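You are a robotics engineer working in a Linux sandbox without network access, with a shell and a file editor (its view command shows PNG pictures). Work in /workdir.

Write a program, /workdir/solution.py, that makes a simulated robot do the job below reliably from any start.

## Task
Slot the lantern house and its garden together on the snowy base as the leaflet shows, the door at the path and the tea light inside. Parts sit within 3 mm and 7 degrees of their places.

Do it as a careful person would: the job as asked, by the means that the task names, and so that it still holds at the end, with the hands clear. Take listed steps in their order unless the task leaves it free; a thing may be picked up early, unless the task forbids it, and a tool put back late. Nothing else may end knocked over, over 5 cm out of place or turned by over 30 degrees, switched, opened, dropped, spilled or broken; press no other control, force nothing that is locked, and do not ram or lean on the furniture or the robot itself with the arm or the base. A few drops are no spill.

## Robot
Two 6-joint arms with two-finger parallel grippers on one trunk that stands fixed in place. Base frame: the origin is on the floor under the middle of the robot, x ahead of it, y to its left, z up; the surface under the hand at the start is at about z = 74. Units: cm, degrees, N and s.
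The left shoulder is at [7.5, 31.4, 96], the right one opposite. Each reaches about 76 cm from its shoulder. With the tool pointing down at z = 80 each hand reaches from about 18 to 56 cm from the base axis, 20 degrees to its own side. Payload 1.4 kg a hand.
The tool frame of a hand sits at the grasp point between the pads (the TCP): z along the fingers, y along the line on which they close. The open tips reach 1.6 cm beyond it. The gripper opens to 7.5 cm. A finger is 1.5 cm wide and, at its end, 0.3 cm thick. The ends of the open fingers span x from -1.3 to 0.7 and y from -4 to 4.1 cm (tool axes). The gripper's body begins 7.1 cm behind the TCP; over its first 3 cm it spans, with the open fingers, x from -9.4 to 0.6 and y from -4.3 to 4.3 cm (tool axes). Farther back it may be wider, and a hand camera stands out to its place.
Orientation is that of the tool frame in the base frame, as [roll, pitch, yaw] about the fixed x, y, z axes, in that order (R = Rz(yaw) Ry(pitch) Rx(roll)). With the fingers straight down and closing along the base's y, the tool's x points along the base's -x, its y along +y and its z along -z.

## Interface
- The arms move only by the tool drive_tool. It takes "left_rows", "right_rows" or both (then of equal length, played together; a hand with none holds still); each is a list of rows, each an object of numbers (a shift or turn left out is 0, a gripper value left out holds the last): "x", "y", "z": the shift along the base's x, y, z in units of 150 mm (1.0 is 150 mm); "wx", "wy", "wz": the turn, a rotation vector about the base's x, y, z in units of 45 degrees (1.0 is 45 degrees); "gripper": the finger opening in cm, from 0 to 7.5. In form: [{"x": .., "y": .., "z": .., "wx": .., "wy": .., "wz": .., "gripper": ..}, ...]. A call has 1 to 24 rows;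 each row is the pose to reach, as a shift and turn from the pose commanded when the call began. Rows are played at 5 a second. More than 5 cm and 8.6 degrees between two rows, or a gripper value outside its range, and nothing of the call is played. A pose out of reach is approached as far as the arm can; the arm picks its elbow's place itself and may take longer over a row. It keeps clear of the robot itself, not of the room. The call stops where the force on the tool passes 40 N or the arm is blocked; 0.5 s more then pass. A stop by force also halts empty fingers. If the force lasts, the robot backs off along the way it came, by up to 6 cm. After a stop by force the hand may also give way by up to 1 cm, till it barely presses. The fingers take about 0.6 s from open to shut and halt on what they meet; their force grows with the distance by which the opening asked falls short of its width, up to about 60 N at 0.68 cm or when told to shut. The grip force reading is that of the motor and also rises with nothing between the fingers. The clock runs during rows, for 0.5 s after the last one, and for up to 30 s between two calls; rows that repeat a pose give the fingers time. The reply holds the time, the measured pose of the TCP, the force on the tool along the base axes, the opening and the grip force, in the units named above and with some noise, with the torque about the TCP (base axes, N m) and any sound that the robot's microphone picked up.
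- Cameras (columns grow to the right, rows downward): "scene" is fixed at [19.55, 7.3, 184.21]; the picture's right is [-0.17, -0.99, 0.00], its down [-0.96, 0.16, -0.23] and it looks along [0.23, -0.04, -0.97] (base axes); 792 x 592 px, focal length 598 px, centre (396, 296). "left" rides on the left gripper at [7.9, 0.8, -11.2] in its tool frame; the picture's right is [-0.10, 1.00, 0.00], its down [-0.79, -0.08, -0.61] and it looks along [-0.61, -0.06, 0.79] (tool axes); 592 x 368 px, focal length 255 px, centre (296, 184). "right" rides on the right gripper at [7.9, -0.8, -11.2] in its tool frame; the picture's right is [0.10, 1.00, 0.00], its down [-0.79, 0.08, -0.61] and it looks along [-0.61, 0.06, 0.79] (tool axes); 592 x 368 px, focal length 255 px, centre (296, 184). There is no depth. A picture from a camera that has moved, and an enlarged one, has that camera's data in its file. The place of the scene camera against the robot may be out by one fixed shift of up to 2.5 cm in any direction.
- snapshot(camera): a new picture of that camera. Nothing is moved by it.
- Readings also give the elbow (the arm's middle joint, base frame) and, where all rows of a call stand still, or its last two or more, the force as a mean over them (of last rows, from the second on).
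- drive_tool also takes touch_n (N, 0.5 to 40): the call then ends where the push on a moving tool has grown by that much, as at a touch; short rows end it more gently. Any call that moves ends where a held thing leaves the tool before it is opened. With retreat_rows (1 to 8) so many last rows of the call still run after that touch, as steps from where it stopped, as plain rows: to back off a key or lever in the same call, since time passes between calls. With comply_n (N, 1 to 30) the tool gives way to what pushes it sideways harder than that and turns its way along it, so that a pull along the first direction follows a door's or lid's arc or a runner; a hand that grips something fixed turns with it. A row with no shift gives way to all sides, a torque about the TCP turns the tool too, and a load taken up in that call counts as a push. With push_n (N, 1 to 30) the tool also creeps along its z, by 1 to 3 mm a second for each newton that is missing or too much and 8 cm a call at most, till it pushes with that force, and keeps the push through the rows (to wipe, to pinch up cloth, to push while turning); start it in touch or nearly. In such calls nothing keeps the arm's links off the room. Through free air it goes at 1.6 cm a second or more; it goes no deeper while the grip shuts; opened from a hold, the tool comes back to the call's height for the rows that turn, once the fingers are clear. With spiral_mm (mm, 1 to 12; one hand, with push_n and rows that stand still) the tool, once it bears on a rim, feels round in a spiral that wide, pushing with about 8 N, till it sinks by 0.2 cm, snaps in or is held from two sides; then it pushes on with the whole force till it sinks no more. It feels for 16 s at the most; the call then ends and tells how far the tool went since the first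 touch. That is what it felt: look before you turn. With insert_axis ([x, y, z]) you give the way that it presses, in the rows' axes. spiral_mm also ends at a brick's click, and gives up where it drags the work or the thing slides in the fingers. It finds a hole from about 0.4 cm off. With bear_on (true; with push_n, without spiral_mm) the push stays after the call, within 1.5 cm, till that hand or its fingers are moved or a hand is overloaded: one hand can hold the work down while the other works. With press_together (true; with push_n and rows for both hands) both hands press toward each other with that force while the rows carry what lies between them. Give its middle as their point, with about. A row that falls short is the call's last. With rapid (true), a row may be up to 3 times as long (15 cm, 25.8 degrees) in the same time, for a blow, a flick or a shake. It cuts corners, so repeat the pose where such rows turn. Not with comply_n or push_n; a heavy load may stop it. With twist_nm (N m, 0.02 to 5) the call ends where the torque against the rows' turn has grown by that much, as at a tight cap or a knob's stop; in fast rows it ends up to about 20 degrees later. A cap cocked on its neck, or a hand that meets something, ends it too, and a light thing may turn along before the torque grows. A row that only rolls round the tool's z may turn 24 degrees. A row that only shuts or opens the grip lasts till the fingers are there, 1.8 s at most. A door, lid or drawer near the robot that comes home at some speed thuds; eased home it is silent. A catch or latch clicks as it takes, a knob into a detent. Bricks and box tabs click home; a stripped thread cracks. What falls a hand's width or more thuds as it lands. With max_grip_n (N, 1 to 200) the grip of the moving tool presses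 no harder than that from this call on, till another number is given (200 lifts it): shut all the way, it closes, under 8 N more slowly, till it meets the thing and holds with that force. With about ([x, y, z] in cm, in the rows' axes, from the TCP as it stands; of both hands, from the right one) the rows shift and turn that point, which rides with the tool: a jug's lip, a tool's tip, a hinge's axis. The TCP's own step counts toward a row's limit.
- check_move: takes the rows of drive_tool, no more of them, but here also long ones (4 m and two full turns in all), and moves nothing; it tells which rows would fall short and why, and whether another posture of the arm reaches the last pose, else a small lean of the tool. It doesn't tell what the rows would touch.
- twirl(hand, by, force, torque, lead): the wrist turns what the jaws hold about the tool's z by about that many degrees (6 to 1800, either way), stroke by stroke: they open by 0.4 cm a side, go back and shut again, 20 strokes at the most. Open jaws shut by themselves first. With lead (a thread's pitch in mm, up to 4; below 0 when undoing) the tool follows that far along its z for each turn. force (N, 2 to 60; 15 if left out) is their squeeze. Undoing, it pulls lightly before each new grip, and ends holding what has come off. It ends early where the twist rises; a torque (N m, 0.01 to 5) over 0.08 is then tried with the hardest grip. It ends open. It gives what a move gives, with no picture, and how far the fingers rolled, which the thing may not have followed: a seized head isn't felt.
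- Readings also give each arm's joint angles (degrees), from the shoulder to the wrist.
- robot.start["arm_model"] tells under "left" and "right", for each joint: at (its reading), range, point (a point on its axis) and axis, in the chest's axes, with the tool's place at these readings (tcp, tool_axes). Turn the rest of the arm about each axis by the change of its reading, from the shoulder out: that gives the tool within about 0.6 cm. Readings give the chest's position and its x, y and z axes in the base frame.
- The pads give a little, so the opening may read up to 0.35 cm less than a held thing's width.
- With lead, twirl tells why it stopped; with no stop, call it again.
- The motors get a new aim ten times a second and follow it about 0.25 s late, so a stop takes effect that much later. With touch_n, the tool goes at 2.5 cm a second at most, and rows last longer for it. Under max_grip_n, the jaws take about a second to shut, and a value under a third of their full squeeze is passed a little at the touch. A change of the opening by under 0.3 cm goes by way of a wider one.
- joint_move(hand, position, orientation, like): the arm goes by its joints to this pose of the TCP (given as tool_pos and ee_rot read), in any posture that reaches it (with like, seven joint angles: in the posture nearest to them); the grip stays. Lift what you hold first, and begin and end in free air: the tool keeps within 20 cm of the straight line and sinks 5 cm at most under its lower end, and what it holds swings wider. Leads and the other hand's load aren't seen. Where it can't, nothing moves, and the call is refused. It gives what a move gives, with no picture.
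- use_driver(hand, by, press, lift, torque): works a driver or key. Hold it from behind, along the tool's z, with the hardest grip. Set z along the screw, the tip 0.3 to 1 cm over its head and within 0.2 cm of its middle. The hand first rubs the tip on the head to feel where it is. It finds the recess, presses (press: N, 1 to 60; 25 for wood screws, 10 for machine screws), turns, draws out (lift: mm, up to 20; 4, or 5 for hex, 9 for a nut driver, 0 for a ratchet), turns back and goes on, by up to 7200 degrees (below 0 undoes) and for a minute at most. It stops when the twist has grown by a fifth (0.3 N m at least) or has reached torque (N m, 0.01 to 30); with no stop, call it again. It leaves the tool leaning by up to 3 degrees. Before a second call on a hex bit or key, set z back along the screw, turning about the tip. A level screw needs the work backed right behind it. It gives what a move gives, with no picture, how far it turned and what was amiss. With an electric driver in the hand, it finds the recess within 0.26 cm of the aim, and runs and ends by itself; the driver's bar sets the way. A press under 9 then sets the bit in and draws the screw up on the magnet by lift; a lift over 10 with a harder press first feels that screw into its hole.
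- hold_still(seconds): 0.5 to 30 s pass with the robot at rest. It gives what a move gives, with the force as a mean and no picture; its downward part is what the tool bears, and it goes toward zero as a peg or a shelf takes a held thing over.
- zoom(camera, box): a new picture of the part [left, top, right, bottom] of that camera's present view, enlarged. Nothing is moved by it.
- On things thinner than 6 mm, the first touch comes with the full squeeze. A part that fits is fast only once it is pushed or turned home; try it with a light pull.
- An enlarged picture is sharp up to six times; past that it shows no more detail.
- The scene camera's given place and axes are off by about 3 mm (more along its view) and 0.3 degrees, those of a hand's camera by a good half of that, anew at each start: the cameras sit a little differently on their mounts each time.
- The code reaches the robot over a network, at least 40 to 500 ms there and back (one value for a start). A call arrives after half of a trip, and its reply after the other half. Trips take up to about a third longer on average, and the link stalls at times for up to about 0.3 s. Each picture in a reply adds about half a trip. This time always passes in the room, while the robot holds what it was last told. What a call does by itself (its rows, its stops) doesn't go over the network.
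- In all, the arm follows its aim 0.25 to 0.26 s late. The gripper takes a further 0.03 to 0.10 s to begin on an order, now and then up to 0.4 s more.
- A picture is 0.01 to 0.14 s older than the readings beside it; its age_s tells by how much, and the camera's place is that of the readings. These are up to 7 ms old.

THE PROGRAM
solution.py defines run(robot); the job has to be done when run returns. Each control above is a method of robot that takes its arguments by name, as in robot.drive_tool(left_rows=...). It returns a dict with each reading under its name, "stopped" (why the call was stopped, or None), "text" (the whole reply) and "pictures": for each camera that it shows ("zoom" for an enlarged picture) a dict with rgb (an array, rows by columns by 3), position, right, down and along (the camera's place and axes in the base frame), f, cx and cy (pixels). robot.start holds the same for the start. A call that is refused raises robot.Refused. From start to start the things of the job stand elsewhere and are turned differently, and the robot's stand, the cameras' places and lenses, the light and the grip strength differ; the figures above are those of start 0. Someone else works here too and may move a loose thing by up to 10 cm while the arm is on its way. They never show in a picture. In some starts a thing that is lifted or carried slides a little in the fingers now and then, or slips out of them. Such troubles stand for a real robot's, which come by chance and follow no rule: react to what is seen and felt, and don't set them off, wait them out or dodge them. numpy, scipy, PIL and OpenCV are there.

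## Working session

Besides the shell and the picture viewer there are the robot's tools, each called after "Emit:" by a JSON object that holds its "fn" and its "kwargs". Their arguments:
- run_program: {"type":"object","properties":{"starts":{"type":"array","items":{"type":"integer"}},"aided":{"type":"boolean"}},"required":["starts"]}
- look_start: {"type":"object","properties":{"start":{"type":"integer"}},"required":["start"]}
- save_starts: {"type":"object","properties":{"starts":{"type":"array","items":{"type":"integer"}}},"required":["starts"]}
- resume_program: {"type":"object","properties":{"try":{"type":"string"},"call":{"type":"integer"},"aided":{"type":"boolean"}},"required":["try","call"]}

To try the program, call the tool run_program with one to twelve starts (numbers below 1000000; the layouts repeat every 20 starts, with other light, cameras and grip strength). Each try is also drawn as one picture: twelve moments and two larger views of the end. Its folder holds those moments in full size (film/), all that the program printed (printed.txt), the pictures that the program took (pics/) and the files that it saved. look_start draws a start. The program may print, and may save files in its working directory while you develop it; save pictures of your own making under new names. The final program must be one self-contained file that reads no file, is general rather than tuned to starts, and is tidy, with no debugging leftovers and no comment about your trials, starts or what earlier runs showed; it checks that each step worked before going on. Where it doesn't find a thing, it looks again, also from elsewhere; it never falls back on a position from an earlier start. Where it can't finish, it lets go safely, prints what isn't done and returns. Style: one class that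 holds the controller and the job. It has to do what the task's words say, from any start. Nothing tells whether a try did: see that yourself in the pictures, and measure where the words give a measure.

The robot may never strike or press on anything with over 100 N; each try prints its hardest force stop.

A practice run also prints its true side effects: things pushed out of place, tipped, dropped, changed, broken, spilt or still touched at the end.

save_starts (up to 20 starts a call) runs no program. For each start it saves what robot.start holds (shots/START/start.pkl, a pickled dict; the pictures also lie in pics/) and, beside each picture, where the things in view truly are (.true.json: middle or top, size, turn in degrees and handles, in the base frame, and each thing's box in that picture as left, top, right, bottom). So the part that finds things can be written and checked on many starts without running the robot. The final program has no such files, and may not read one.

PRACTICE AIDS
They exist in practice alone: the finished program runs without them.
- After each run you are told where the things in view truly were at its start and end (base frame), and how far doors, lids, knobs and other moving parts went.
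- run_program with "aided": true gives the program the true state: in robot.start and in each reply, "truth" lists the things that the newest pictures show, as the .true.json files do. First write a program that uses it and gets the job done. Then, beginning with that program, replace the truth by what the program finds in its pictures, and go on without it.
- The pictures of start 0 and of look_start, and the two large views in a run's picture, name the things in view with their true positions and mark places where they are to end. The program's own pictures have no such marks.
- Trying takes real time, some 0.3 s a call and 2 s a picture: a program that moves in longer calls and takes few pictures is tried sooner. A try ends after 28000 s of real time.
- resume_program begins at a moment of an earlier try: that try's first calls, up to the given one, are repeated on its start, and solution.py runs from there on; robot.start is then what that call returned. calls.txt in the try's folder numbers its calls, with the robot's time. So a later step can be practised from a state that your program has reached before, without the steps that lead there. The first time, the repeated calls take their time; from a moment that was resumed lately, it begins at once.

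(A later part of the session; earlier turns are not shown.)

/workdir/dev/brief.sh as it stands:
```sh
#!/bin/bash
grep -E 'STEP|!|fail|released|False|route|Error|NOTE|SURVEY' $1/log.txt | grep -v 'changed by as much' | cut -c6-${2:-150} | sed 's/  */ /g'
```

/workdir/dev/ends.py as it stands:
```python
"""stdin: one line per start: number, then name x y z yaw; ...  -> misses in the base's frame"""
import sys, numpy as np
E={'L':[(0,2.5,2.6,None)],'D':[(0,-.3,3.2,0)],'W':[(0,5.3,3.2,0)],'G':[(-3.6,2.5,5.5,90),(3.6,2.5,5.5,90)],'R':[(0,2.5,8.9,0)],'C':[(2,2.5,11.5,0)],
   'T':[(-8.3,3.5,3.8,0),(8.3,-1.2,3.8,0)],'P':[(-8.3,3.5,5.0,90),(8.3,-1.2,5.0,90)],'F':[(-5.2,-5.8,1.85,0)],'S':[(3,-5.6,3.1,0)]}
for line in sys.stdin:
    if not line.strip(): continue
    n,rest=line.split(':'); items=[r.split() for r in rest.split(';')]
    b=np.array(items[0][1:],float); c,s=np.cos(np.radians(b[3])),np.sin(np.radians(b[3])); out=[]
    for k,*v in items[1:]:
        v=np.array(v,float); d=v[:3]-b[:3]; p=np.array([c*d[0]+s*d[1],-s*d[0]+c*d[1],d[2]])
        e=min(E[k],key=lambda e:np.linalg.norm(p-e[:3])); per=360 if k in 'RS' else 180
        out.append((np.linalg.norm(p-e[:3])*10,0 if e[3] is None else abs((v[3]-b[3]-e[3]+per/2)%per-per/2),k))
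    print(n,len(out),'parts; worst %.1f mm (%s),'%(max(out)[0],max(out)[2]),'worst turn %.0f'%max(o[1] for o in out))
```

View /tmp/lights045.png

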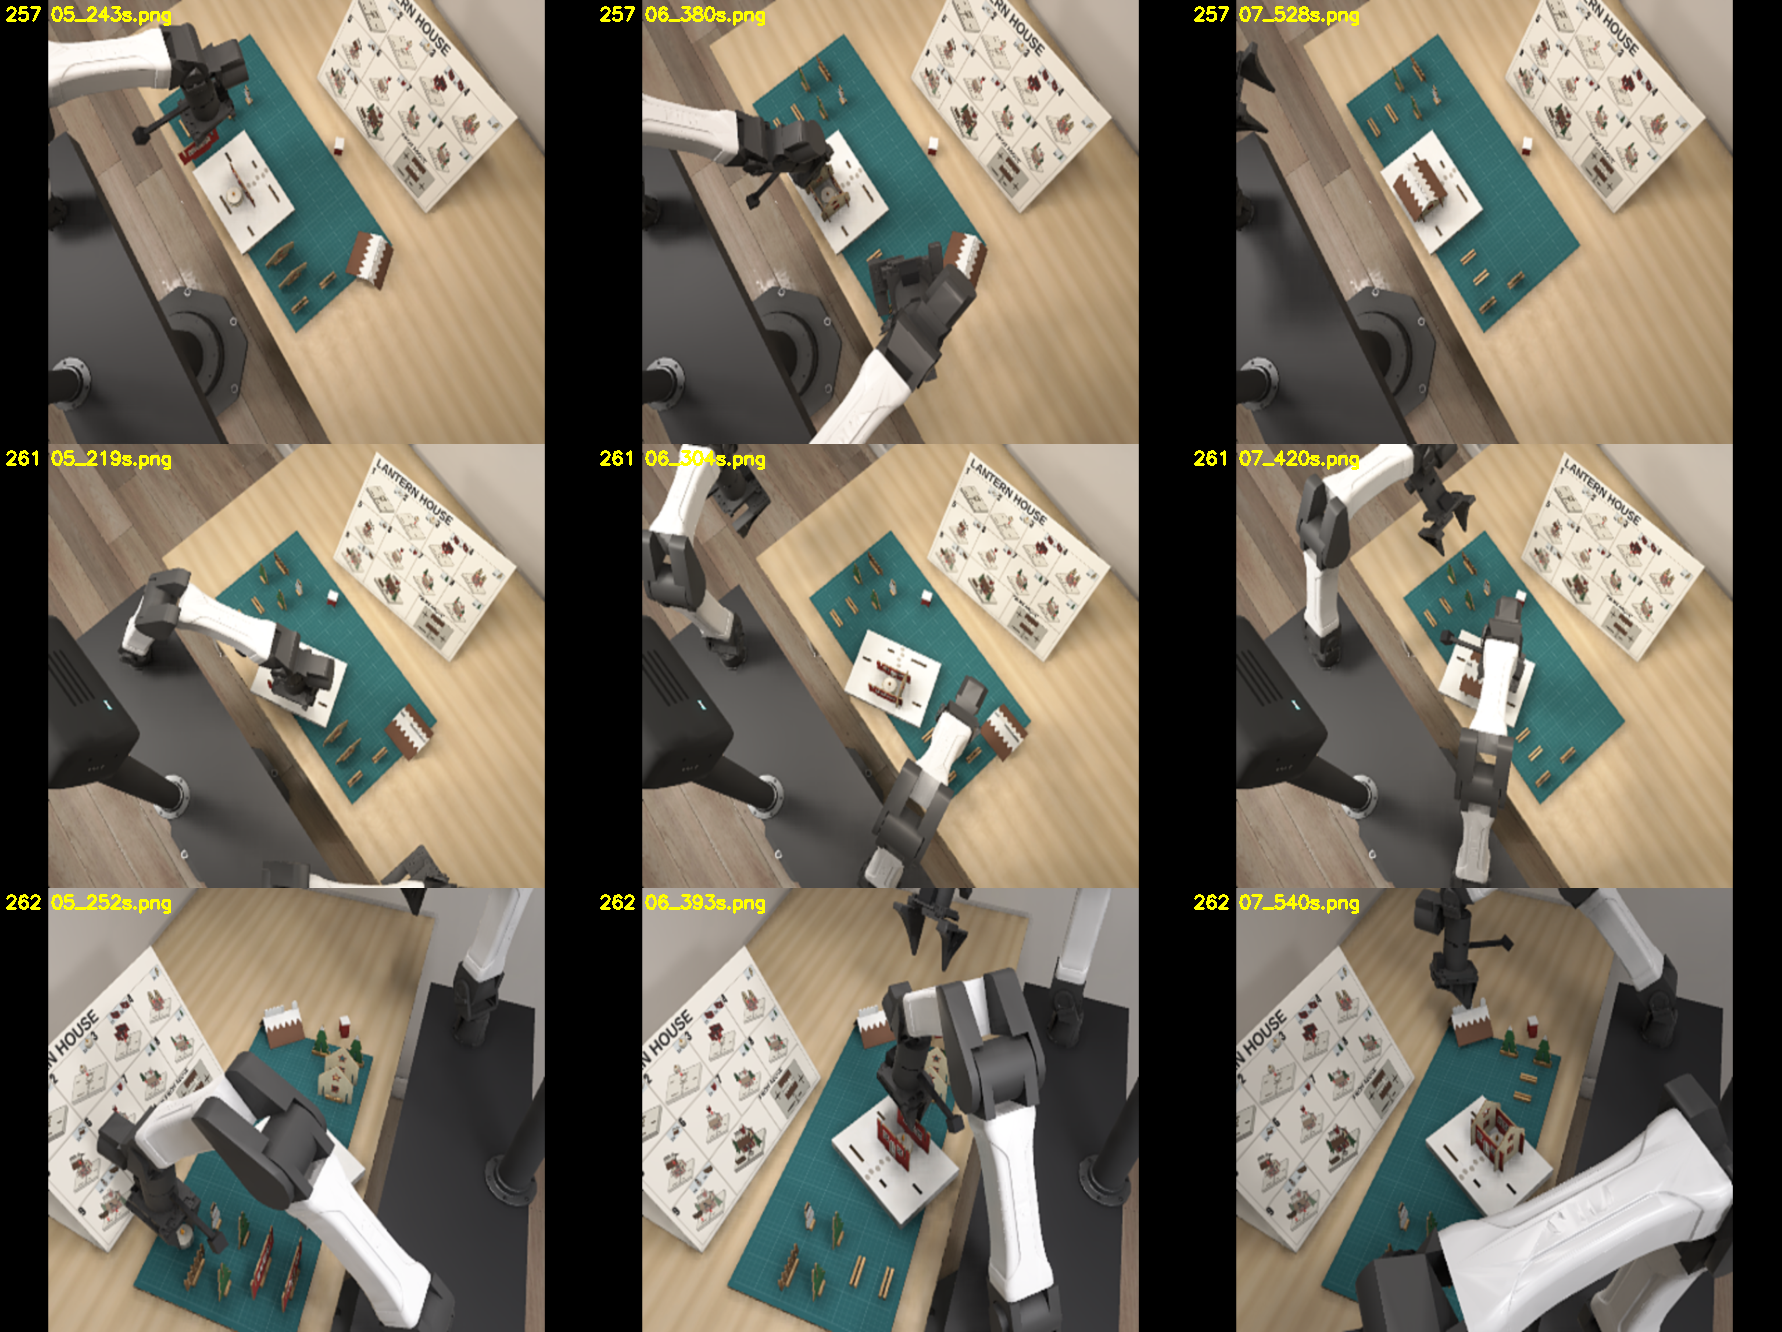

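Emit:
{"fn": "run_program", "kwargs": {"starts": [264,265,266,267,268,269,270,271,272,273,274,275]}}

```text
start 264: the program ran to its end; ended at 1196 s after 979 calls; force stops 0; side effects: none; picture: runs/046_start264/film.png
truly, at the start (base frame, cm): snowy base middle [43.5, 9.4, 76.2], turned 94.0 degrees; battery tea light middle [58.0, 12.1, 76.6], turned -76.0 degrees; door wall middle [36.2, 29.3, 78.2], turned -91.0 degrees; window wall middle [41.7, 29.2, 78.2], turned -91.0 degrees; gable wall middle [38.4, -8.8, 79.5], turned -1.0 degrees; gable wall middle [38.3, -14.0, 79.5], turned -1.0 degrees; folded roof middle [44.1, -28.6, 77.9], turned -127.0 degrees; chimney middle [58.6, 18.1, 76.9], turned -43.0 degrees; tabbed tree half middle [47.3, 33.6, 78.8], turned -91.0 degrees; pointed tree half middle [36.2, -19.4, 79.0], turned -1.0 degrees; tabbed tree half middle [47.1, 25.1, 78.8], turned -91.0 degrees; pointed tree half middle [44.7, -19.6, 79.0], turned -1.0 degrees; picket fence middle [53.3, 32.9, 76.8], turned -91.0 degrees; snowman middle [53.1, 24.5, 78.1], turned -91.0 degrees; teal project board middle [47.7, 7.5, 74.9], turned -91.0 degrees
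truly, at the end (base frame, cm): snowy base middle [39.5, 7.5, 76.2], turned 119.0 degrees; battery tea light middle [37.4, 6.3, 78.8], turned -95.0 degrees; door wall middle [39.8, 7.6, 79.4], turned -61.0 degrees; window wall middle [34.9, 4.9, 79.4], turned 119.0 degrees; gable wall middle [39.1, 3.1, 81.7], turned 29.0 degrees; gable wall middle [35.7, 9.4, 81.7], turned 29.0 degrees; folded roof middle [37.4, 6.3, 85.1], turned 119.0 degrees; chimney middle [36.5, 8.1, 87.7], turned -61.0 degrees; tabbed tree half middle [36.6, 15.4, 80.0], turned 119.0 degrees; pointed tree half middle [36.6, 15.4, 81.2], turned -151.0 degrees; tabbed tree half middle [40.5, -1.5, 80.0], turned -61.0 degrees; pointed tree half middle [40.5, -1.5, 81.2], turned 29.0 degrees; picket fence middle [47.1, 5.7, 78.1], turned 119.0 degrees; snowman middle [43.0, 12.9, 79.3], turned 119.0 degrees
the base is not where it was; looking round
the second pointed half slipped out of the fingers; looking round
The lantern house and its garden are built.

start 265: the program ran to its end; ended at 1061 s after 1019 calls; force stops 0; side effects: none; picture: runs/046_start265/film.png
truly, at the start (base frame, cm): snowy base middle [50.6, 6.1, 76.2], turned -19.0 degrees; battery tea light middle [65.6, 23.8, 76.3], turned 98.0 degrees; door wall middle [37.5, 28.5, 78.2], turned -90.0 degrees; window wall middle [43.0, 28.5, 78.2], turned -90.0 degrees; gable wall middle [40.5, -9.5, 79.5], turned 0.0 degrees; gable wall middle [40.5, -14.7, 79.5], turned 0.0 degrees; folded roof middle [59.7, -18.1, 78.3], turned -132.0 degrees; chimney middle [58.5, -8.2, 76.9], turned 2.0 degrees; tabbed tree half middle [48.5, 33.0, 78.8], turned -90.0 degrees; pointed tree half middle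 [38.5, -20.2, 79.0], turned 0.0 degrees; tabbed tree half middle [48.5, 24.5, 78.8], turned -90.0 degrees; pointed tree half middle [47.0, -20.2, 79.0], turned 0.0 degrees; picket fence middle [54.5, 32.5, 76.8], turned -90.0 degrees; snowman middle [54.5, 24.0, 78.1], turned -90.0 degrees; teal project board middle [49.5, 7.0, 74.9], turned -90.0 degrees
truly, at the end (base frame, cm): snowy base middle [42.2, 6.9, 76.2], turned 121.0 degrees; battery tea light middle [40.1, 5.6, 78.8], turned 39.0 degrees; door wall middle [42.4, 7.0, 79.4], turned -60.0 degrees; window wall middle [37.6, 4.1, 79.4], turned 120.0 degrees; gable wall middle [41.9, 2.5, 81.7], turned 31.0 degrees; gable wall middle [38.3, 8.7, 81.7], turned 31.0 degrees; folded roof middle [40.0, 5.6, 85.1], turned 120.0 degrees; chimney middle [39.1, 7.3, 87.7], turned 120.0 degrees; tabbed tree half middle [39.0, 14.7, 80.0], turned 121.0 degrees; pointed tree half middle [39.0, 14.7, 81.2], turned 31.0 degrees; tabbed tree half middle [43.4, -2.0, 80.0], turned -59.0 degrees; pointed tree half middle [43.4, -2.0, 81.2], turned 30.0 degrees; picket fence middle [49.8, 5.4, 78.1], turned 121.0 degrees; snowman middle [45.4, 12.3, 79.3], turned 121.0 degrees
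The lantern house and its garden are built.

start 266: the program ran to its end; ended at 1002 s after 869 calls; force stops 0; side effects: none; picture: runs/046_start266/film.png
truly, at the start (base frame, cm): snowy base middle [40.1, 10.8, 76.2], turned 5.0 degrees; battery tea light middle [55.4, 37.9, 76.6], turned 137.0 degrees; door wall middle [29.8, 29.7, 78.2], turned -89.0 degrees; window wall middle [35.3, 29.8, 78.2], turned -89.0 degrees; gable wall middle [33.3, -8.3, 79.5], turned 1.0 degrees; gable wall middle [33.4, -13.5, 79.5], turned 1.0 degrees; folded roof middle [46.8, -4.1, 78.3], turned -179.0 degrees; chimney middle [60.4, 13.0, 76.0], turned -113.0 degrees; tabbed tree half middle [40.7, 34.4, 78.8], turned -89.0 degrees; pointed tree half middle [31.5, -19.0, 79.0], turned 1.0 degrees; tabbed tree half middle [40.8, 25.9, 78.8], turned -89.0 degrees; pointed tree half middle [40.0, -18.9, 79.0], turned 1.0 degrees; picket fence middle [46.7, 34.0, 76.8], turned -89.0 degrees; snowman middle [46.8, 25.5, 78.1], turned -89.0 degrees; teal project board middle [42.1, 8.4, 74.9], turned -89.0 degrees
truly, at the end (base frame, cm): snowy base middle [36.2, 4.5, 76.2], turned -15.0 degrees; battery tea light middle [36.9, 6.9, 78.8], turned 78.0 degrees; door wall middle [36.2, 4.2, 79.4], turned 165.0 degrees; window wall middle [37.6, 9.6, 79.4], turned -15.0 degrees; gable wall middle [33.4, 7.9, 81.7], turned 75.0 degrees; gable wall middle [40.4, 6.0, 81.7], turned 75.0 degrees; folded roof middle [36.9, 6.9, 85.2], turned -15.0 degrees; chimney middle [38.8, 6.4, 87.7], turned 165.0 degrees; tabbed tree half middle [43.9, 1.3, 80.0], turned 165.0 degrees; pointed tree half middle [43.9, 1.3, 81.2], turned 75.0 degrees; tabbed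 tree half middle [29.0, 10.0, 80.0], turned -15.0 degrees; pointed tree half middle [29.0, 10.0, 81.2], turned 75.0 degrees; picket fence middle [29.7, 0.2, 78.1], turned 166.0 degrees; snowman middle [37.7, -1.5, 79.3], turned -15.0 degrees
the first gable slipped out of the fingers; looking round
The lantern house and its garden are built.

start 267: the program ran to its end; ended at 937 s after 804 calls; force stops 0; side effects: none; picture: runs/046_start267/film.png
truly, at the start (base frame, cm): snowy base middle [45.7, 12.8, 76.2], turned 96.0 degrees; battery tea light middle [51.3, 34.7, 76.6], turned 57.0 degrees; door wall middle [27.5, 33.5, 78.2], turned -90.0 degrees; window wall middle [33.0, 33.5, 78.2], turned -90.0 degrees; gable wall middle [30.5, -4.5, 79.5], turned 0.0 degrees; gable wall middle [30.5, -9.7, 79.5], turned 0.0 degrees; folded roof middle [31.5, -23.9, 77.9], turned -164.0 degrees; chimney middle [43.8, -26.7, 76.0], turned -129.0 degrees; tabbed tree half middle [38.5, 38.0, 78.8], turned -90.0 degrees; pointed tree half middle [28.5, -15.2, 79.0], turned 0.0 degrees; tabbed tree half middle [38.5, 29.5, 78.8], turned -90.0 degrees; pointed tree half middle [37.0, -15.2, 79.0], turned 0.0 degrees; picket fence middle [44.5, 37.5, 76.8], turned -90.0 degrees; snowman middle [44.5, 29.0, 78.1], turned -90.0 degrees; teal project board middle [39.5, 12.0, 74.9], turned -90.0 degrees
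truly, at the end (base frame, cm): snowy base middle [31.5, 9.9, 76.2], turned 90.0 degrees; battery tea light middle [29.0, 9.9, 78.8], turned -89.0 degrees; door wall middle [31.8, 9.9, 79.4], turned 90.0 degrees; window wall middle [26.2, 9.9, 79.4], turned 90.0 degrees; gable wall middle [29.0, 6.3, 81.7], turned 0.0 degrees; gable wall middle [29.0, 13.5, 81.7], turned 0.0 degrees; folded roof middle [29.0, 9.9, 85.2], turned 90.0 degrees; chimney middle [29.0, 11.9, 87.7], turned -90.0 degrees; tabbed tree half middle [32.7, 18.2, 80.0], turned 90.0 degrees; pointed tree half middle [32.7, 18.2, 81.2], turned -179.0 degrees; tabbed tree half middle [28.0, 1.6, 80.0], turned -90.0 degrees; pointed tree half middle [28.0, 1.6, 81.2], turned 0.0 degrees; picket fence middle [37.3, 4.7, 78.1], turned 90.0 degrees; snowman middle [37.1, 12.9, 79.3], turned 90.0 degrees
The lantern house and its garden are built.

start 268: the program ran to its end; ended at 1030 s after 907 calls; force stops 0; side effects: none; picture: runs/046_start268/film.png
truly, at the start (base frame, cm): snowy base middle [43.5, 17.0, 76.2], turned -90.0 degrees; battery tea light middle [61.0, 43.8, 76.2], turned -84.0 degrees; door wall middle [32.5, 38.5, 78.2], turned -90.0 degrees; window wall middle [38.0, 38.5, 78.2], turned -90.0 degrees; gable wall middle [35.5, 0.5, 79.5], turned 0.0 degrees; gable wall middle [35.5, -4.7, 79.5], turned 0.0 degrees; folded roof middle [38.8, -18.7, 77.9], turned -175.0 degrees; chimney middle [56.6, 27.7, 76.9], turned 110.0 degrees; tabbed tree half middle [43.5, 43.0, 78.8], turned -90.0 degrees; pointed tree half middle [33.5, -10.2, 79.0], turned 0.0 degrees; tabbed tree half middle [43.5, 34.5, 78.8], turned -90.0 degrees; pointed tree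 half middle [42.0, -10.2, 79.0], turned 0.0 degrees; picket fence middle [49.5, 42.5, 76.8], turned -90.0 degrees; snowman middle [49.5, 34.0, 78.1], turned -90.0 degrees
truly, at the end (base frame, cm): snowy base middle [40.5, 17.0, 76.2], turned -105.0 degrees; battery tea light middle [43.0, 16.4, 78.8], turned -62.0 degrees; door wall middle [40.3, 17.1, 79.4], turned 75.0 degrees; window wall middle [45.7, 15.7, 79.4], turned 75.0 degrees; gable wall middle [43.9, 19.9, 81.7], turned -15.0 degrees; gable wall middle [42.1, 12.9, 81.7], turned -15.0 degrees; folded roof middle [43.0, 16.4, 85.2], turned -105.0 degrees; chimney middle [42.5, 14.5, 87.7], turned 75.0 degrees; tabbed tree half middle [37.2, 9.3, 80.0], turned 75.0 degrees; pointed tree half middle [37.2, 9.3, 81.2], turned -15.0 degrees; tabbed tree half middle [46.0, 24.1, 80.0], turned -105.0 degrees; pointed tree half middle [46.1, 24.1, 81.2], turned -15.0 degrees; picket fence middle [36.3, 23.6, 78.1], turned -105.0 degrees; snowman middle [34.3, 15.6, 79.3], turned -105.0 degrees; teal project board middle [44.5, 17.0, 74.9], turned -90.0 degrees
the fence slipped out of the fingers; looking round
The lantern house and its garden are built.

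start 269: the program ran to its end; ended at 1229 s after 957 calls; force stops 0; side effects: none; picture: runs/046_start269/film.png
truly, at the start (base frame, cm): snowy base middle [62.0, 10.7, 76.2], turned 91.0 degrees; battery tea light middle [64.4, 37.6, 76.6], turned 113.0 degrees; door wall middle [40.1, 29.4, 78.2], turned -86.0 degrees; window wall middle [45.6, 29.7, 78.2], turned -86.0 degrees; gable wall middle [45.4, -8.4, 79.5], turned 4.0 degrees; gable wall middle [45.8, -13.6, 79.5], turned 4.0 degrees; folded roof middle [63.8, -10.9, 78.3], turned 104.0 degrees; chimney middle [44.8, 20.5, 76.9], turned -23.0 degrees; tabbed tree half middle [50.8, 34.6, 78.8], turned -86.0 degrees; pointed tree half middle [44.1, -19.2, 79.0], turned 4.0 degrees; tabbed tree half middle [51.3, 26.1, 78.8], turned -86.0 degrees; pointed tree half middle [52.6, -18.6, 79.0], turned 4.0 degrees; picket fence middle [56.8, 34.4, 76.8], turned -86.0 degrees; snowman middle [57.3, 26.0, 78.1], turned -86.0 degrees
truly, at the end (base frame, cm): snowy base middle [47.4, 10.4, 76.2], turned -57.0 degrees; battery tea light middle [49.5, 11.7, 78.8], turned 112.0 degrees; door wall middle [47.2, 10.2, 79.4], turned -57.0 degrees; window wall middle [51.9, 13.3, 79.4], turned -57.0 degrees; gable wall middle [47.6, 14.8, 81.7], turned 33.0 degrees; gable wall middle [51.5, 8.7, 81.7], turned 33.0 degrees; folded roof middle [49.6, 11.7, 85.1], turned -57.0 degrees; chimney middle [50.7, 10.0, 87.7], turned -57.0 degrees; tabbed tree half middle [51.0, 2.8, 80.0], turned 123.0 degrees; pointed tree half middle [51.0, 2.8, 81.2], turned 34.0 degrees; tabbed tree half middle [45.8, 19.3, 80.0], turned -57.0 degrees; pointed tree half middle [45.8, 19.3, 81.2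], turned 33.0 degrees; picket fence middle [39.7, 11.6, 78.1], turned -57.0 degrees; snowman middle [44.3, 4.8, 79.3], turned -57.0 degrees
The lantern house and its garden are built.

start 270: the program ran to its end; ended at 1220 s after 740 calls; force stops 0; side effects: none; picture: runs/046_start270/film.png
truly, at the start (base frame, cm): snowy base middle [34.5, 12.1, 76.2], turned 19.0 degrees; battery tea light middle [52.4, 15.7, 76.6], turned 118.0 degrees; door wall middle [26.5, 33.5, 78.2], turned -89.0 degrees; window wall middle [32.0, 33.6, 78.2], turned -89.0 degrees; gable wall middle [30.1, -4.5, 79.5], turned 1.0 degrees; gable wall middle [30.2, -9.7, 79.5], turned 1.0 degrees; folded roof middle [41.8, -23.5, 77.9], turned -58.0 degrees; chimney middle [59.3, -12.8, 76.0], turned 92.0 degrees; tabbed tree half middle [37.5, 38.1, 78.8], turned -89.0 degrees; pointed tree half middle [28.2, -15.2, 79.0], turned 1.0 degrees; tabbed tree half middle [37.6, 29.6, 78.8], turned -89.0 degrees; pointed tree half middle [36.7, -15.1, 79.0], turned 1.0 degrees; picket fence middle [43.5, 37.7, 76.8], turned -89.0 degrees; snowman middle [43.6, 29.2, 78.1], turned -89.0 degrees; teal project board middle [38.8, 12.2, 74.9], turned -89.0 degrees; lantern house leaflet middle [69.2, 14.9, 87.3], turned -96.0 degrees
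truly, at the end (base frame, cm): snowy base middle [34.5, 12.1, 76.2], turned 19.0 degrees; battery tea light middle [33.8, 14.5, 78.8], turned 64.0 degrees; door wall middle [34.6, 11.8, 79.4], turned -162.0 degrees; window wall middle [32.8, 17.1, 79.4], turned -162.0 degrees; gable wall middle [30.3, 13.3, 81.7], turned -71.0 degrees; gable wall middle [37.1, 15.6, 81.7], turned -71.0 degrees; folded roof middle [33.7, 14.5, 85.2], turned 18.0 degrees; chimney middle [35.6, 15.1, 87.7], turned -162.0 degrees; tabbed tree half middle [42.8, 13.6, 80.0], turned -161.0 degrees; pointed tree half middle [42.8, 13.6, 81.2], turned 109.0 degrees; tabbed tree half middle [25.5, 12.8, 80.0], turned -161.0 degrees; pointed tree half middle [25.6, 12.8, 81.2], turned 108.0 degrees; picket fence middle [31.4, 4.9, 78.1], turned -161.0 degrees; snowman middle [39.2, 7.7, 79.3], turned 19.0 degrees
The lantern house and its garden are built.

start 271: the program ran to its end; ended at 867 s after 777 calls; force stops 0; side effects: none; picture: runs/046_start271/film.png
truly, at the start (base frame, cm): snowy base middle [33.5, 9.4, 76.1], turned -170.0 degrees; battery tea light middle [53.9, 33.6, 76.6], turned -7.0 degrees; door wall middle [28.3, 34.0, 78.2], turned -88.0 degrees; window wall middle [33.8, 34.2, 78.2], turned -88.0 degrees; gable wall middle [32.6, -3.8, 79.5], turned 2.0 degrees; gable wall middle [32.8, -9.0, 79.5], turned 2.0 degrees; folded roof middle [44.5, -22.1, 77.9], turned 117.0 degrees; chimney middle [54.2, -13.6, 76.9], turned 156.0 degrees; tabbed tree half middle [39.1, 38.9, 78.8], turned -88.0 degrees; pointed tree half middle [31.0, -14.6, 79.0], turned 2.0 degrees; tabbed tree half middle [39.4, 30.4, 78.8], turned -88.0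 degrees; pointed tree half middle [39.5, -14.3, 79.0], turned 2.0 degrees; picket fence middle [45.1, 38.6, 76.8], turned -88.0 degrees; snowman middle [45.4, 30.2, 78.1], turned -88.0 degrees; teal project board middle [41.0, 13.0, 74.9], turned -88.0 degrees; lantern house leaflet middle [72.4, 14.9, 87.3], turned -93.0 degrees
truly, at the end (base frame, cm): snowy base middle [33.5, 9.4, 76.1], turned -170.0 degrees; door wall middle [33.4, 9.7, 79.3], turned -170.0 degrees; window wall middle [34.4, 4.2, 79.3], turned -170.0 degrees; gable wall middle [37.4, 7.6, 81.6], turned -80.0 degrees; gable wall middle [30.3, 6.4, 81.6], turned 100.0 degrees; folded roof middle [33.9, 7.0, 85.1], turned -170.0 degrees; chimney middle [31.9, 6.7, 87.6], turned -170.0 degrees; tabbed tree half middle [25.1, 9.2, 79.8], turned -170.0 degrees; pointed tree half middle [25.1, 9.1, 81.0], turned 99.0 degrees; tabbed tree half middle [42.2, 7.4, 80.0], turned -170.0 degrees; pointed tree half middle [42.2, 7.4, 81.2], turned 100.0 degrees; picket fence middle [37.6, 16.1, 78.0], turned -170.0 degrees; snowman middle [29.5, 14.4, 79.1], turned -170.0 degrees
The lantern house and its garden are built.

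start 272: the program ran to its end; ended at 1101 s after 919 calls; force stops 0; side effects: none; picture: runs/046_start272/film.png
truly, at the start (base frame, cm): snowy base middle [35.5, 0.3, 76.2], turned 172.0 degrees; battery tea light middle [52.9, 18.5, 76.6], turned 173.0 degrees; door wall middle [28.8, 27.0, 78.2], turned -95.0 degrees; window wall middle [34.3, 26.6, 78.2], turned -95.0 degrees; gable wall middle [28.6, -11.1, 79.5], turned -5.0 degrees; gable wall middle [28.1, -16.3, 79.5], turned -5.0 degrees; folded roof middle [45.8, -18.6, 78.3], turned -95.0 degrees; chimney middle [24.6, -29.3, 75.3], turned 174.0 degrees; tabbed tree half middle [40.2, 30.6, 78.8], turned -95.0 degrees; pointed tree half middle [25.7, -21.6, 79.0], turned -5.0 degrees; tabbed tree half middle [39.4, 22.1, 78.8], turned -95.0 degrees; pointed tree half middle [34.1, -22.3, 79.0], turned -5.0 degrees; picket fence middle [46.1, 29.6, 76.8], turned -95.0 degrees; snowman middle [45.4, 21.1, 78.1], turned -95.0 degrees; teal project board middle [38.9, 4.6, 74.9], turned -95.0 degrees
truly, at the end (base frame, cm): snowy base middle [35.5, 0.3, 76.2], turned 172.0 degrees; battery tea light middle [35.1, -2.2, 78.8], turned 164.0 degrees; door wall middle [35.5, 0.6, 79.4], turned -9.0 degrees; window wall middle [34.7, -5.0, 79.4], turned -9.0 degrees; gable wall middle [38.7, -2.7, 81.7], turned 82.0 degrees; gable wall middle [31.6, -1.6, 81.7], turned 82.0 degrees; folded roof middle [35.2, -2.2, 85.1], turned 171.0 degrees; chimney middle [33.3, -1.9, 87.7], turned -9.0 degrees; tabbed tree half middle [27.4, 2.7, 80.0], turned 171.0 degrees; pointed tree half middle [27.4, 2.7, 81.2], turned 81.0 degrees; tabbed tree half middle [43.1, -4.4, 80.0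], turned -9.0 degrees; pointed tree half middle [43.1, -4.4, 81.2], turned 81.0 degrees; picket fence middle [41.4, 5.3, 78.1], turned 172.0 degrees; snowman middle [33.3, 6.2, 79.3], turned 171.0 degrees
the fingers missed the chimney; looking round
the fingers missed the chimney; looking round
The lantern house and its garden are built.

start 273: the program ran to its end; ended at 919 s after 783 calls; force stops 0; side effects: none; picture: runs/046_start273/film.png
truly, at the start (base frame, cm): snowy base middle [52.7, 0.4, 76.2], turned 135.0 degrees; battery tea light middle [63.6, 26.8, 76.6], turned -144.0 degrees; door wall middle [37.5, 23.5, 78.2], turned -90.0 degrees; window wall middle [43.0, 23.5, 78.2], turned -90.0 degrees; gable wall middle [40.5, -14.5, 79.5], turned 0.0 degrees; gable wall middle [40.5, -19.7, 79.5], turned 0.0 degrees; folded roof middle [43.7, -32.3, 78.0], turned -92.0 degrees; chimney middle [36.3, -7.7, 76.9], turned -38.0 degrees; tabbed tree half middle [48.5, 28.0, 78.8], turned -90.0 degrees; pointed tree half middle [38.5, -25.2, 79.0], turned 0.0 degrees; tabbed tree half middle [48.5, 19.5, 78.8], turned -90.0 degrees; pointed tree half middle [47.0, -25.2, 79.0], turned 0.0 degrees; picket fence middle [54.5, 27.5, 76.8], turned -90.0 degrees; snowman middle [54.5, 19.0, 78.1], turned -90.0 degrees; teal project board middle [49.5, 2.0, 74.9], turned -90.0 degrees
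truly, at the end (base frame, cm): snowy base middle [41.3, 3.8, 76.2], turned 135.0 degrees; battery tea light middle [39.7, 2.1, 78.8], turned -121.0 degrees; door wall middle [41.6, 4.0, 79.4], turned -45.0 degrees; window wall middle [37.6, 0.1, 79.4], turned -45.0 degrees; gable wall middle [42.2, -0.5, 81.7], turned 45.0 degrees; gable wall middle [37.1, 4.6, 81.7], turned 45.0 degrees; folded roof middle [39.6, 2.1, 85.1], turned 135.0 degrees; chimney middle [38.2, 3.5, 87.7], turned -45.0 degrees; tabbed tree half middle [36.3, 10.6, 80.0], turned -45.0 degrees; pointed tree half middle [36.3, 10.6, 81.2], turned 45.0 degrees; tabbed tree half middle [44.7, -4.5, 80.0], turned -45.0 degrees; pointed tree half middle [44.7, -4.5, 81.2], turned 45.0 degrees; picket fence middle [49.2, 4.2, 78.1], turned -45.0 degrees; snowman middle [43.2, 9.9, 79.3], turned 135.0 degrees
The lantern house and its garden are built.

start 274: the program ran to its end; ended at 975 s after 909 calls; force stops 0; side effects: none; picture: runs/046_start274/film.png
truly, at the start (base frame, cm): snowy base middle [50.7, 1.9, 76.2], turned 115.0 degrees; battery tea light middle [61.0, 26.7, 76.2], turned -100.0 degrees; door wall middle [32.5, 23.5, 78.2], turned -90.0 degrees; window wall middle [38.0, 23.5, 78.2], turned -90.0 degrees; gable wall middle [35.5, -14.5, 79.5], turned 0.0 degrees; gable wall middle [35.5, -19.7, 79.5], turned 0.0 degrees; folded roof middle [60.3, -26.5, 77.9], turned -15.0 degrees; chimney middle [38.6, -32.5, 75.3], turned -162.0 degrees; tabbed tree half middle [43.5, 28.0, 78.8], turned -90.0 degrees; pointed tree half middle [33.5, -25.2, 79.0], turned 0.0 degrees; tabbed tree half middle [43.5, 19.5, 78.8], turned -90.0 degrees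; pointed tree half middle [42.0, -25.2, 79.0], turned 0.0 degrees; picket fence middle [49.5, 27.5, 76.8], turned -90.0 degrees; snowman middle [49.5, 19.0, 78.1], turned -90.0 degrees; teal project board middle [44.5, 2.0, 74.9], turned -90.0 degrees
truly, at the end (base frame, cm): snowy base middle [36.3, 2.1, 76.2], turned 135.0 degrees; battery tea light middle [34.6, 0.3, 78.8], turned -145.0 degrees; door wall middle [36.6, 2.2, 79.4], turned -45.0 degrees; window wall middle [32.6, -1.7, 79.4], turned -45.0 degrees; gable wall middle [37.1, -2.3, 81.7], turned 45.0 degrees; gable wall middle [32.1, 2.8, 81.7], turned 45.0 degrees; folded roof middle [34.6, 0.3, 85.1], turned 135.0 degrees; chimney middle [33.1, 1.7, 87.7], turned -45.0 degrees; tabbed tree half middle [31.3, 8.8, 80.0], turned -45.0 degrees; pointed tree half middle [31.3, 8.8, 81.2], turned 45.0 degrees; tabbed tree half middle [39.7, -6.3, 80.0], turned -45.0 degrees; pointed tree half middle [39.7, -6.2, 81.2], turned 45.0 degrees; picket fence middle [44.1, 2.5, 78.1], turned -45.0 degrees; snowman middle [38.1, 8.1, 79.3], turned 135.0 degrees
The lantern house and its garden are built.

start 275: the program ran to its end; ended at 1029 s after 980 calls; force stops 0; side effects: none; picture: runs/046_start275/film.png
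truly, at the start (base frame, cm): snowy base middle [38.5, 7.0, 76.2], turned -90.0 degrees; battery tea light middle [51.9, 14.7, 76.6], turned 177.0 degrees; door wall middle [27.5, 28.5, 78.2], turned -90.0 degrees; window wall middle [33.0, 28.5, 78.2], turned -90.0 degrees; gable wall middle [30.5, -9.5, 79.5], turned 0.0 degrees; gable wall middle [30.5, -14.7, 79.5], turned 0.0 degrees; folded roof middle [42.5, -12.6, 78.3], turned -95.0 degrees; chimney middle [50.5, 8.7, 76.9], turned -32.0 degrees; tabbed tree half middle [38.5, 33.0, 78.8], turned -90.0 degrees; pointed tree half middle [28.5, -20.2, 79.0], turned 0.0 degrees; tabbed tree half middle [38.5, 24.5, 78.8], turned -90.0 degrees; pointed tree half middle [37.0, -20.2, 79.0], turned 0.0 degrees; picket fence middle [44.5, 32.5, 76.8], turned -90.0 degrees; snowman middle [44.5, 24.0, 78.1], turned -90.0 degrees; teal project board middle [39.5, 7.0, 74.9], turned -90.0 degrees
truly, at the end (base frame, cm): snowy base middle [37.4, 1.4, 76.2], turned -30.0 degrees; battery tea light middle [38.7, 3.5, 78.8], turned 102.0 degrees; door wall middle [37.2, 1.1, 79.4], turned 151.0 degrees; window wall middle [40.0, 6.0, 79.4], turned -29.0 degrees; gable wall middle [35.5, 5.3, 81.7], turned 60.0 degrees; gable wall middle [41.8, 1.8, 81.7], turned 60.0 degrees; folded roof middle [38.6, 3.6, 85.2], turned -29.0 degrees; chimney middle [40.3, 2.6, 87.7], turned -29.0 degrees; tabbed tree half middle [44.0, -3.7, 80.0], turned 150.0 degrees; pointed tree half middle [44.0, -3.7, 81.2], turned 60.0 degrees; tabbed tree half middle [31.9, 8.5, 80.0], turned -30.0 degrees; pointed tree half middle [31.9, 8.5, 81.2], turned 60.0 degrees; picket fence middle [30.0, -1.1, 78.1], turned -30.0 degrees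; snowman middle [37.2, -5.0, 79.3], turned -29.0 degrees
the fence slipped out of the fingers; looking round
the fence is not where it was; looking round
The lantern house and its garden are built.
```

```bash
cd /workdir && python3 dev/ends.py <<EOF
264:B 39.5 7.5 76.2 119;L 37.4 6.3 78.8 -95;D 39.8 7.6 79.4 -61;W 34.9 4.9 79.4 119;G 39.1 3.1 81.7 29;G 35.7 9.4 81.7 29;R 37.4 6.3 85.1 119;C 36.5 8.1 87.7 -61;T 36.6 15.4 80.0 119;P 36.6 15.4 81.2 -151;T 40.5 -1.5 80.0 -61;P 40.5 -1.5 81.2 29;F 47.1 5.7 78.1 119;S 43.0 12.9 79.3 119
265:B 42.2 6.9 76.2 121;L 40.1 5.6 78.8 39;D 42.4 7.0 79.4 -60;W 37.6 4.1 79.4 120;G 41.9 2.5 81.7 31;G 38.3 8.7 81.7 31;R 40.0 5.6 85.1 120;C 39.1 7.3 87.7 120;T 39.0 14.7 80.0 121;P 39.0 14.7 81.2 31;T 43.4 -2.0 80.0 -59;P 43.4 -2.0 81.2 30;F 49.8 5.4 78.1 121;S 45.4 12.3 79.3 121
266:B 36.2 4.5 76.2 -15;L 36.9 6.9 78.8 78;D 36.2 4.2 79.4 165;W 37.6 9.6 79.4 -15;G 33.4 7.9 81.7 75;G 40.4 6.0 81.7 75;R 36.9 6.9 85.2 -15;C 38.8 6.4 87.7 165;T 43.9 1.3 80.0 165;P 43.9 1.3 81.2 75;T 29.0 10.0 80.0 -15;P 29.0 10.0 81.2 75;F 29.7 0.2 78.1 166;S 37.7 -1.5 79.3 -15
267:B 31.5 9.9 76.2 90;L 29.0 9.9 78.8 -89;D 31.8 9.9 79.4 90;W 26.2 9.9 79.4 90;G 29.0 6.3 81.7 0;G 29.0 13.5 81.7 0;R 29.0 9.9 85.2 90;C 29.0 11.9 87.7 -90;T 32.7 18.2 80.0 90;P 32.7 18.2 81.2 -179;T 28.0 1.6 80.0 -90;P 28.0 1.6 81.2 0;F 37.3 4.7 78.1 90;S 37.1 12.9 79.3 90
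268:B 40.5 17.0 76.2 -105;L 43.0 16.4 78.8 -62;D 40.3 17.1 79.4 75;W 45.7 15.7 79.4 75;G 43.9 19.9 81.7 -15;G 42.1 12.9 81.7 -15;R 43.0 16.4 85.2 -105;C 42.5 14.5 87.7 75;T 37.2 9.3 80.0 75;P 37.2 9.3 81.2 -15;T 46.0 24.1 80.0 -105;P 46.1 24.1 81.2 -15;F 36.3 23.6 78.1 -105;S 34.3 15.6 79.3 -105
269:B 47.4 10.4 76.2 -57;L 49.5 11.7 78.8 112;D 47.2 10.2 79.4 -57;W 51.9 13.3 79.4 -57;G 47.6 14.8 81.7 33;G 51.5 8.7 81.7 33;R 49.6 11.7 85.1 -57;C 50.7 10.0 87.7 -57;T 51.0 2.8 80.0 123;P 51.0 2.8 81.2 34;T 45.8 19.3 80.0 -57;P 45.8 19.3 81.2 33;F 39.7 11.6 78.1 -57;S 44.3 4.8 79.3 -57
270:B 34.5 12.1 76.2 19;L 33.8 14.5 78.8 64;D 34.6 11.8 79.4 -162;W 32.8 17.1 79.4 -162;G 30.3 13.3 81.7 -71;G 37.1 15.6 81.7 -71;R 33.7 14.5 85.2 18;C 35.6 15.1 87.7 -162;T 42.8 13.6 80.0 -161;P 42.8 13.6 81.2 109;T 25.5 12.8 80.0 -161;P 25.6 12.8 81.2 108;F 31.4 4.9 78.1 -161;S 39.2 7.7 79.3 19
271:B 33.5 9.4 76.1 -170;D 33.4 9.7 79.3 -170;W 34.4 4.2 79.3 -170;G 37.4 7.6 81.6 -80;G 30.3 6.4 81.6 100;R 33.9 7.0 85.1 -170;C 31.9 6.7 87.6 -170;T 25.1 9.2 79.8 -170;P 25.1 9.1 81.0 99;T 42.2 7.4 80.0 -170;P 42.2 7.4 81.2 100;F 37.6 16.1 78.0 -170;S 29.5 14.4 79.1 -170
272:B 35.5 0.3 76.2 172;L 35.1 -2.2 78.8 164;D 35.5 0.6 79.4 -9;W 34.7 -5.0 79.4 -9;G 38.7 -2.7 81.7 82;G 31.6 -1.6 81.7 82;R 35.2 -2.2 85.1 171;C 33.3 -1.9 87.7 -9;T 27.4 2.7 80.0 171;P 27.4 2.7 81.2 81;T 43.1 -4.4 80.0 -9;P 43.1 -4.4 81.2 81;F 41.4 5.3 78.1 172;S 33.3 6.2 79.3 171
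273:B 41.3 3.8 76.2 135;L 39.7 2.1 78.8 -121;D 41.6 4.0 79.4 -45;W 37.6 0.1 79.4 -45;G 42.2 -0.5 81.7 45;G 37.1 4.6 81.7 45;R 39.6 2.1 85.1 135;C 38.2 3.5 87.7 -45;T 36.3 10.6 80.0 -45;P 36.3 10.6 81.2 45;T 44.7 -4.5 80.0 -45;P 44.7 -4.5 81.2 45;F 49.2 4.2 78.1 -45;S 43.2 9.9 79.3 135
274:B 36.3 2.1 76.2 135;L 34.6 0.3 78.8 -145;D 36.6 2.2 79.4 -45;W 32.6 -1.7 79.4 -45;G 37.1 -2.3 81.7 45;G 32.1 2.8 81.7 45;R 34.6 0.3 85.1 135;C 33.1 1.7 87.7 -45;T 31.3 8.8 80.0 -45;P 31.3 8.8 81.2 45;T 39.7 -6.3 80.0 -45;P 39.7 -6.2 81.2 45;F 44.1 2.5 78.1 -45;S 38.1 8.1 79.3 135
275:B 37.4 1.4 76.2 -30;L 38.7 3.5 78.8 102;D 37.2 1.1 79.4 151;W 40.0 6.0 79.4 -29;G 35.5 5.3 81.7 60;G 41.8 1.8 81.7 60;R 38.6 3.6 85.2 -29;C 40.3 2.6 87.7 -29;T 44.0 -3.7 80.0 150;P 44.0 -3.7 81.2 60;T 31.9 8.5 80.0 -30;P 31.9 8.5 81.2 60;F 30.0 -1.1 78.1 -30;S 37.2 -5.0 79.3 -29
EOF
bash dev/brief.sh runs/043_start212 | grep -E "chimney" | cut -c1-200; awk '/STEP chimney/{f=1} /STEP first tabbed/{f=0} f' runs/043_start212/log.txt | grep -v "look left\|look right" | cut -c1-190 | head -70
```

```text
264 13 parts; worst 1.7 mm (C), worst turn 0
265 13 parts; worst 1.0 mm (G), worst turn 1
266 13 parts; worst 1.9 mm (S), worst turn 1
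267 13 parts; worst 1.0 mm (R), worst turn 1
268 13 parts; worst 1.4 mm (R), worst turn 0
269 13 parts; worst 1.4 mm (C), worst turn 1
270 13 parts; worst 1.3 mm (P), worst turn 1
271 12 parts; worst 1.3 mm (P), worst turn 1
272 13 parts; worst 1.5 mm (T), worst turn 1
273 13 parts; worst 1.8 mm (L), worst turn 0
274 13 parts; worst 1.4 mm (D), worst turn 0
275 13 parts; worst 1.2 mm (R), worst turn 1
c364 STEP chimney roof right 7.4 [ 0. 0. 3.35 -36.72 -36.72 -84.46] w 2.2
c390 NOTE the fingers missed the chimney; looking round
c399 STEP chimney board right 7.8 [ 0. 0. 2.3 -36.72 -36.72 -84.46] w 2.2 [ -3. 9. 0. 0. 0. 120.]
c448 STEP chimney roof left 0.8 [ 0. 0. 2.3 15.69 -0. 179.32] w 2.6
c496 released chimney [-0.06 0.15 -0. 0.06 0.01 -0.17] 0.87/119 SITS
 606 c364 STEP chimney roof right 7.4 [  0.     0.     3.35 -36.72 -36.72 -84.46] w 2.2
 622 c372        chimney 0.79/144 [-0.04  0.39 -0.05  3.65 -0.06 -0.02] err [ 0.07  0.08 -0.19] yaw -1.2/178.9 tilt 90.7/88
 626 c376        chimney 0.87/166 [-0.   -0.11  0.   -2.9  -0.1  -0.47] err [ 0.07  0.08 -0.2 ] yaw -1.3/178.9 tilt 87.8/88
 626 c376   hover [-0.13  0.    0.18  0.01  2.28 -0.09]
 629 c379        chimney 0.77/159 [-0.    0.13  0.02  2.03  0.14  0.  ] err [ 0.07  0.06 -0.14] yaw -1.1/178.9 tilt 89.8/88
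 629 c379   hover [ 0.09  0.13 -0.14 -0.54 -1.79 -0.16]
 633 c382        chimney 0.75/165 [-0.   -0.01 -0.01  0.02 -0.04  0.05] err [ 0.07  0.08 -0.15] yaw -1.2/178.9 tilt 89.8/88
 633 c382   hover [ 0.   -0.1   0.1   0.58 -0.34  0.07]
 636 c385        chimney 0.75/161 [ 0.    0.   -0.    0.11  0.02  0.05] err [ 0.07  0.08 -0.16] yaw -1.2/178.9 tilt 89.9/88
 639 c387    ! stopped in row 3 (right hand): the force on the tool changed by as much as was asked; the commanded pose now lies on the row's line, as far along as t
 640 c388    ! stopped in row 1 (right hand): the force on the tool changed by as much as was asked; the commanded pose now lies on the row's line, as far along as t
 641 c389    ! stopped in row 1 (right hand): the force on the tool changed by as much as was asked; the commanded pose now lies on the row's line, as far along as t
 641 c389   feel left 0.60 F [-0.3, 0.3, 0.4]
 642 c390 NOTE the fingers missed the chimney; looking round
 642 c390 SURVEY 2
 652 c394        base 0.99/78 [0.02 0.02 0.   0.   0.   0.06] err [-0.05 -0.08  0.05] yaw 176.7/176.9 tilt 0.0/0
 652 c394        chimney 0.86/16 [0.01 0.   0.01 0.01 0.28 0.5 ] err [ 0.08  0.07 -0.15] yaw -0.9/178.9 tilt 90.0/88
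 654 c395   twin chimney lead 58 0.89/94 err [ 0.1  -0.12 -0.14] yaw -0.9/178.9 tilt 88.1/88
 663 c399        base 1.00/102 [ 0.    0.04  0.   -0.   -0.   -0.07] err [-0.06 -0.12  0.05] yaw 176.6/176.9 tilt 0.0/0
 664 c399 STEP chimney board right 7.8 [  0.     0.     2.3  -36.72 -36.72 -84.46] w 2.2 [ -3.   9.   0.   0.   0. 120.]
 674 c404        chimney 0.75/155 [-0.02  0.12 -0.03  1.83 -0.39 -0.22] err [ 0.06  0.04 -0.09] yaw -1.2/178.9 tilt 89.7/88
 679 c408        chimney 0.74/163 [-0.   -0.02 -0.01  0.15  0.02 -0.05] err [ 0.06  0.05 -0.11] yaw -1.1/178.9 tilt 89.9/88
 682 c410   feel left 0.06 F [-1.3, 0.4, 3.8]
 684 c412        chimney 0.72/129 [-0.   -0.05  0.01 -0.42 -0.02  0.07] err [ 0.06  0.05 -0.15] yaw -1.2/178.9 tilt 89.5/88
 686 c413   closed gap 2.13
 690 c415   feel left 0.09 F [-1.1, -0.5, -1.2]
 710 c421        chimney 0.70/75 [-0.01  0.28 -0.45 -0.15  0.4   0.06] err [ 0.02 -0.04 -0.02] yaw 119.9/-60.1 tilt 0.5/1
 724 c428        chimney 0.82/196 [ 0.    0.02 -0.01  0.81 -0.11 -0.02] err [ 0.03 -0.04 -0.02] yaw 120.0/-60.1 tilt 0.5/1
 724 c428   hover [-0.14  0.05 -0.35  0.08  0.51 -0.07]
 731 c433        chimney 0.82/191 [ 0.01 -0.01 -0.01 -0.04 -0.02  0.02] err [ 0.03 -0.05  0.01] yaw 120.0/-60.1 tilt 0.3/1
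 731 c433   hover [-0.26  0.14 -0.12 -0.12  0.2   0.1 ]
 738 c438        chimney 0.80/198 [ 0.01 -0.01 -0.01  0.19  0.    0.04] err [-0.01 -0.07 -0.07] yaw 120.1/-60.1 tilt 0.2/0
 740 c439   feel left 0.09 F [-1.1, -1.7, 0.3]
 749 c442   feel left 0.44 F [-0.7, -0.1, 6.4]
 754 c446        chimney 0.83/233 [ 0.1  -0.4   0.03 -1.26 -0.23 -0.34] err [-0.1  -0.09  0.03] yaw 119.7/-60.1 tilt 1.3/0
 757 c448        chimney 1.00/66 [ 0.05 -0.01  0.02  1.1   0.71  0.25] err [-0.09 -0.01  0.05] yaw 119.9/-60.1 tilt 0.5/0
 757 c448 STEP chimney roof left 0.8 [  0.     0.     2.3   15.69  -0.   179.32] w 2.6
 772 c456        chimney 1.00/176 [-0.02 -0.02 -0.04  0.29 -0.37 -0.49] err [-0.05 -0.03  0.01] yaw 119.4/-60.1 tilt 0.2/0
 777 c460        chimney 0.99/187 [-0.01 -0.   -0.02  0.05 -0.03 -0.02] err [-0.04 -0.04 -0.01] yaw 119.4/-60.1 tilt 0.2/0
 777 c460   hover [ 0.02  0.12  0.12 -0.26  0.04 -0.04]
 780 c463        chimney 0.99/186 [-0.    0.   -0.    0.01  0.   -0.02] err [-0.04 -0.04 -0.01] yaw 119.4/-60.1 tilt 0.2/0
 784 c465   feel left 0.08 F [0.9, 0.3, -0.1]
 786 c467        chimney 1.00/159 [ 0.01 -0.    0.02 -0.07 -0.05  0.05] err [-0.05 -0.03  0.01] yaw 119.4/-60.1 tilt 0.1/0
 789 c468   closed gap 2.51
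 793 c470   feel left 0.06 F [-0.3, 0.2, -2.1]
 802 c474        roof 0.96/272 [-0.01 -0.01 -0.    0.6  -0.2   0.01] err [-0.02  0.01 -0.11] yaw 176.3/175.9 tilt 0.2/0
 802 c474        base 1.00/127 [-0.03 -0.05  0.   -0.    0.    0.02] err [-0.02 -0.07  0.05] yaw 176.6/176.9 tilt 0.0/0
 802 c474        chimney 0.83/119 [-0.11  0.07  0.01  0.92  0.54  1.13] err [-0.05 -0.01 -0.1 ] yaw 177.2/-4.1 tilt 0.5/1
 814 c480        roof 0.90/280 [ 0.01 -0.02  0.   -0.02 -0.03 -0.01] err [-0.03  0.03 -0.11] yaw 176.3/175.9 tilt 0.3/0
 814 c480        base 0.99/134 [ 0.02 -0.01  0.   -0.    0.   -0.04] err [-0.04 -0.06  0.05] yaw 176.6/176.9 tilt 0.0/0
 817 c482        chimney 0.84/245 [ 0.02  0.01 -0.01  0.06 -0.23 -0.04] err [ 0.03  0.01 -0.06] yaw 176.3/-5.1 tilt 0.3/0
 817 c482   hover [ 0.03  0.07 -0.35 -0.01  0.07  0.07]
 822 c485        roof 0.90/292 [-0.01 -0.01  0.    0.02 -0.01 -0.01] err [-0.02  0.04 -0.11] yaw 176.3/175.9 tilt 0.3/0
 822 c485        base 0.99/128 [ 0.   -0.    0.   -0.    0.    0.01] err [-0.04 -0.05  0.05] yaw 176.6/176.9 tilt 0.0/0
 824 c487        chimney 0.83/244 [ 0.   -0.01 -0.    0.07 -0.08 -0.03] err [ 0.04  0.03 -0.01] yaw 176.1/-5.1 tilt 0.4/0
 827 c489   feel left 0.08 F [1.7, -1.5, -0.4]
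 829 c490    ! stopped in row 4 (left hand): the force on the tool changed by as much as was asked; the commanded pose now lies on the row's line, as far along as th
 829 c490   feel left 0.10 F [0.1, -0.5, 1.6]
 835 c494        roof 0.94/465 [-0.04 -0.01  0.    0.08  0.42  0.03] err [-0.01  0.05 -0.11] yaw 176.3/175.9 tilt 0.2/0
 835 c494        base 0.99/88 [-0.   -0.02 -0.   -0.    0.    0.07] err [-0.04 -0.04  0.05] yaw 176.7/176.9 tilt 0.0/0
 835 c494        chimney 0.94/178 [-0.05 -0.02 -0.01  0.14  0.72  0.02] err [-0.06  0.05 -0.02] yaw 176.3/-4.1 tilt 0.5/0
 837 c496        roof 0.74/334 [ 0.    0.    0.   -0.36 -0.   -0.21] err [-0.01  0.03 -0.11] yaw 176.1/175.9 tilt 0.3/0
 837 c496        base 0.98/83 [-0.    0.09 -0.   -0.    0.   -0.03] err [-0.04 -0.13  0.05] yaw 176.6/176.9 tilt 0.0/0
 837 c496        chimney 0.87/119 [-0.01  0.18 -0.   -0.35 -0.3  -0.37] err [-0.05 -0.14 -0.02] yaw 176.0/-4.1 tilt 0.2/0
 837 c496   released roof [ 0.01 -0.14  0.   -0.24  0.16 -0.5 ] 0.74/334 SITS
 837 c496   released chimney [-0.06  0.15 -0.    0.06  0.01 -0.17] 0.87/119 SITS
```

```bash
cd /workdir && sed -n 384,392p runs/043_start212/calls.txt | cut -c1-330; echo; grep -n -i -E "stop" runs/046_start272/calls.txt | cut -c1-200 | head -40; ls runs/043_start212/pics | grep -E "^3(7|8|9)" | grep png | tr '\n' ' '
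```

```text
384 532.3 s snapshot
385 532.9 s zoom
386 534.6 s drive_tool
387 536.4 s drive_tool
388 537.7 s drive_tool
389 539.1 s drive_tool
390 540.4 s drive_tool
391 543.7 s drive_tool
392 548.1 s drive_tool

371_right.png 372_zoom.png 375_right.png 376_zoom.png 382_right.png 383_zoom.png 388_right.png 389_zoom.png 390_left.png 391_zoom.png 393_right.png 394_zoom.png 395_left.png 396_zoom.png 
```

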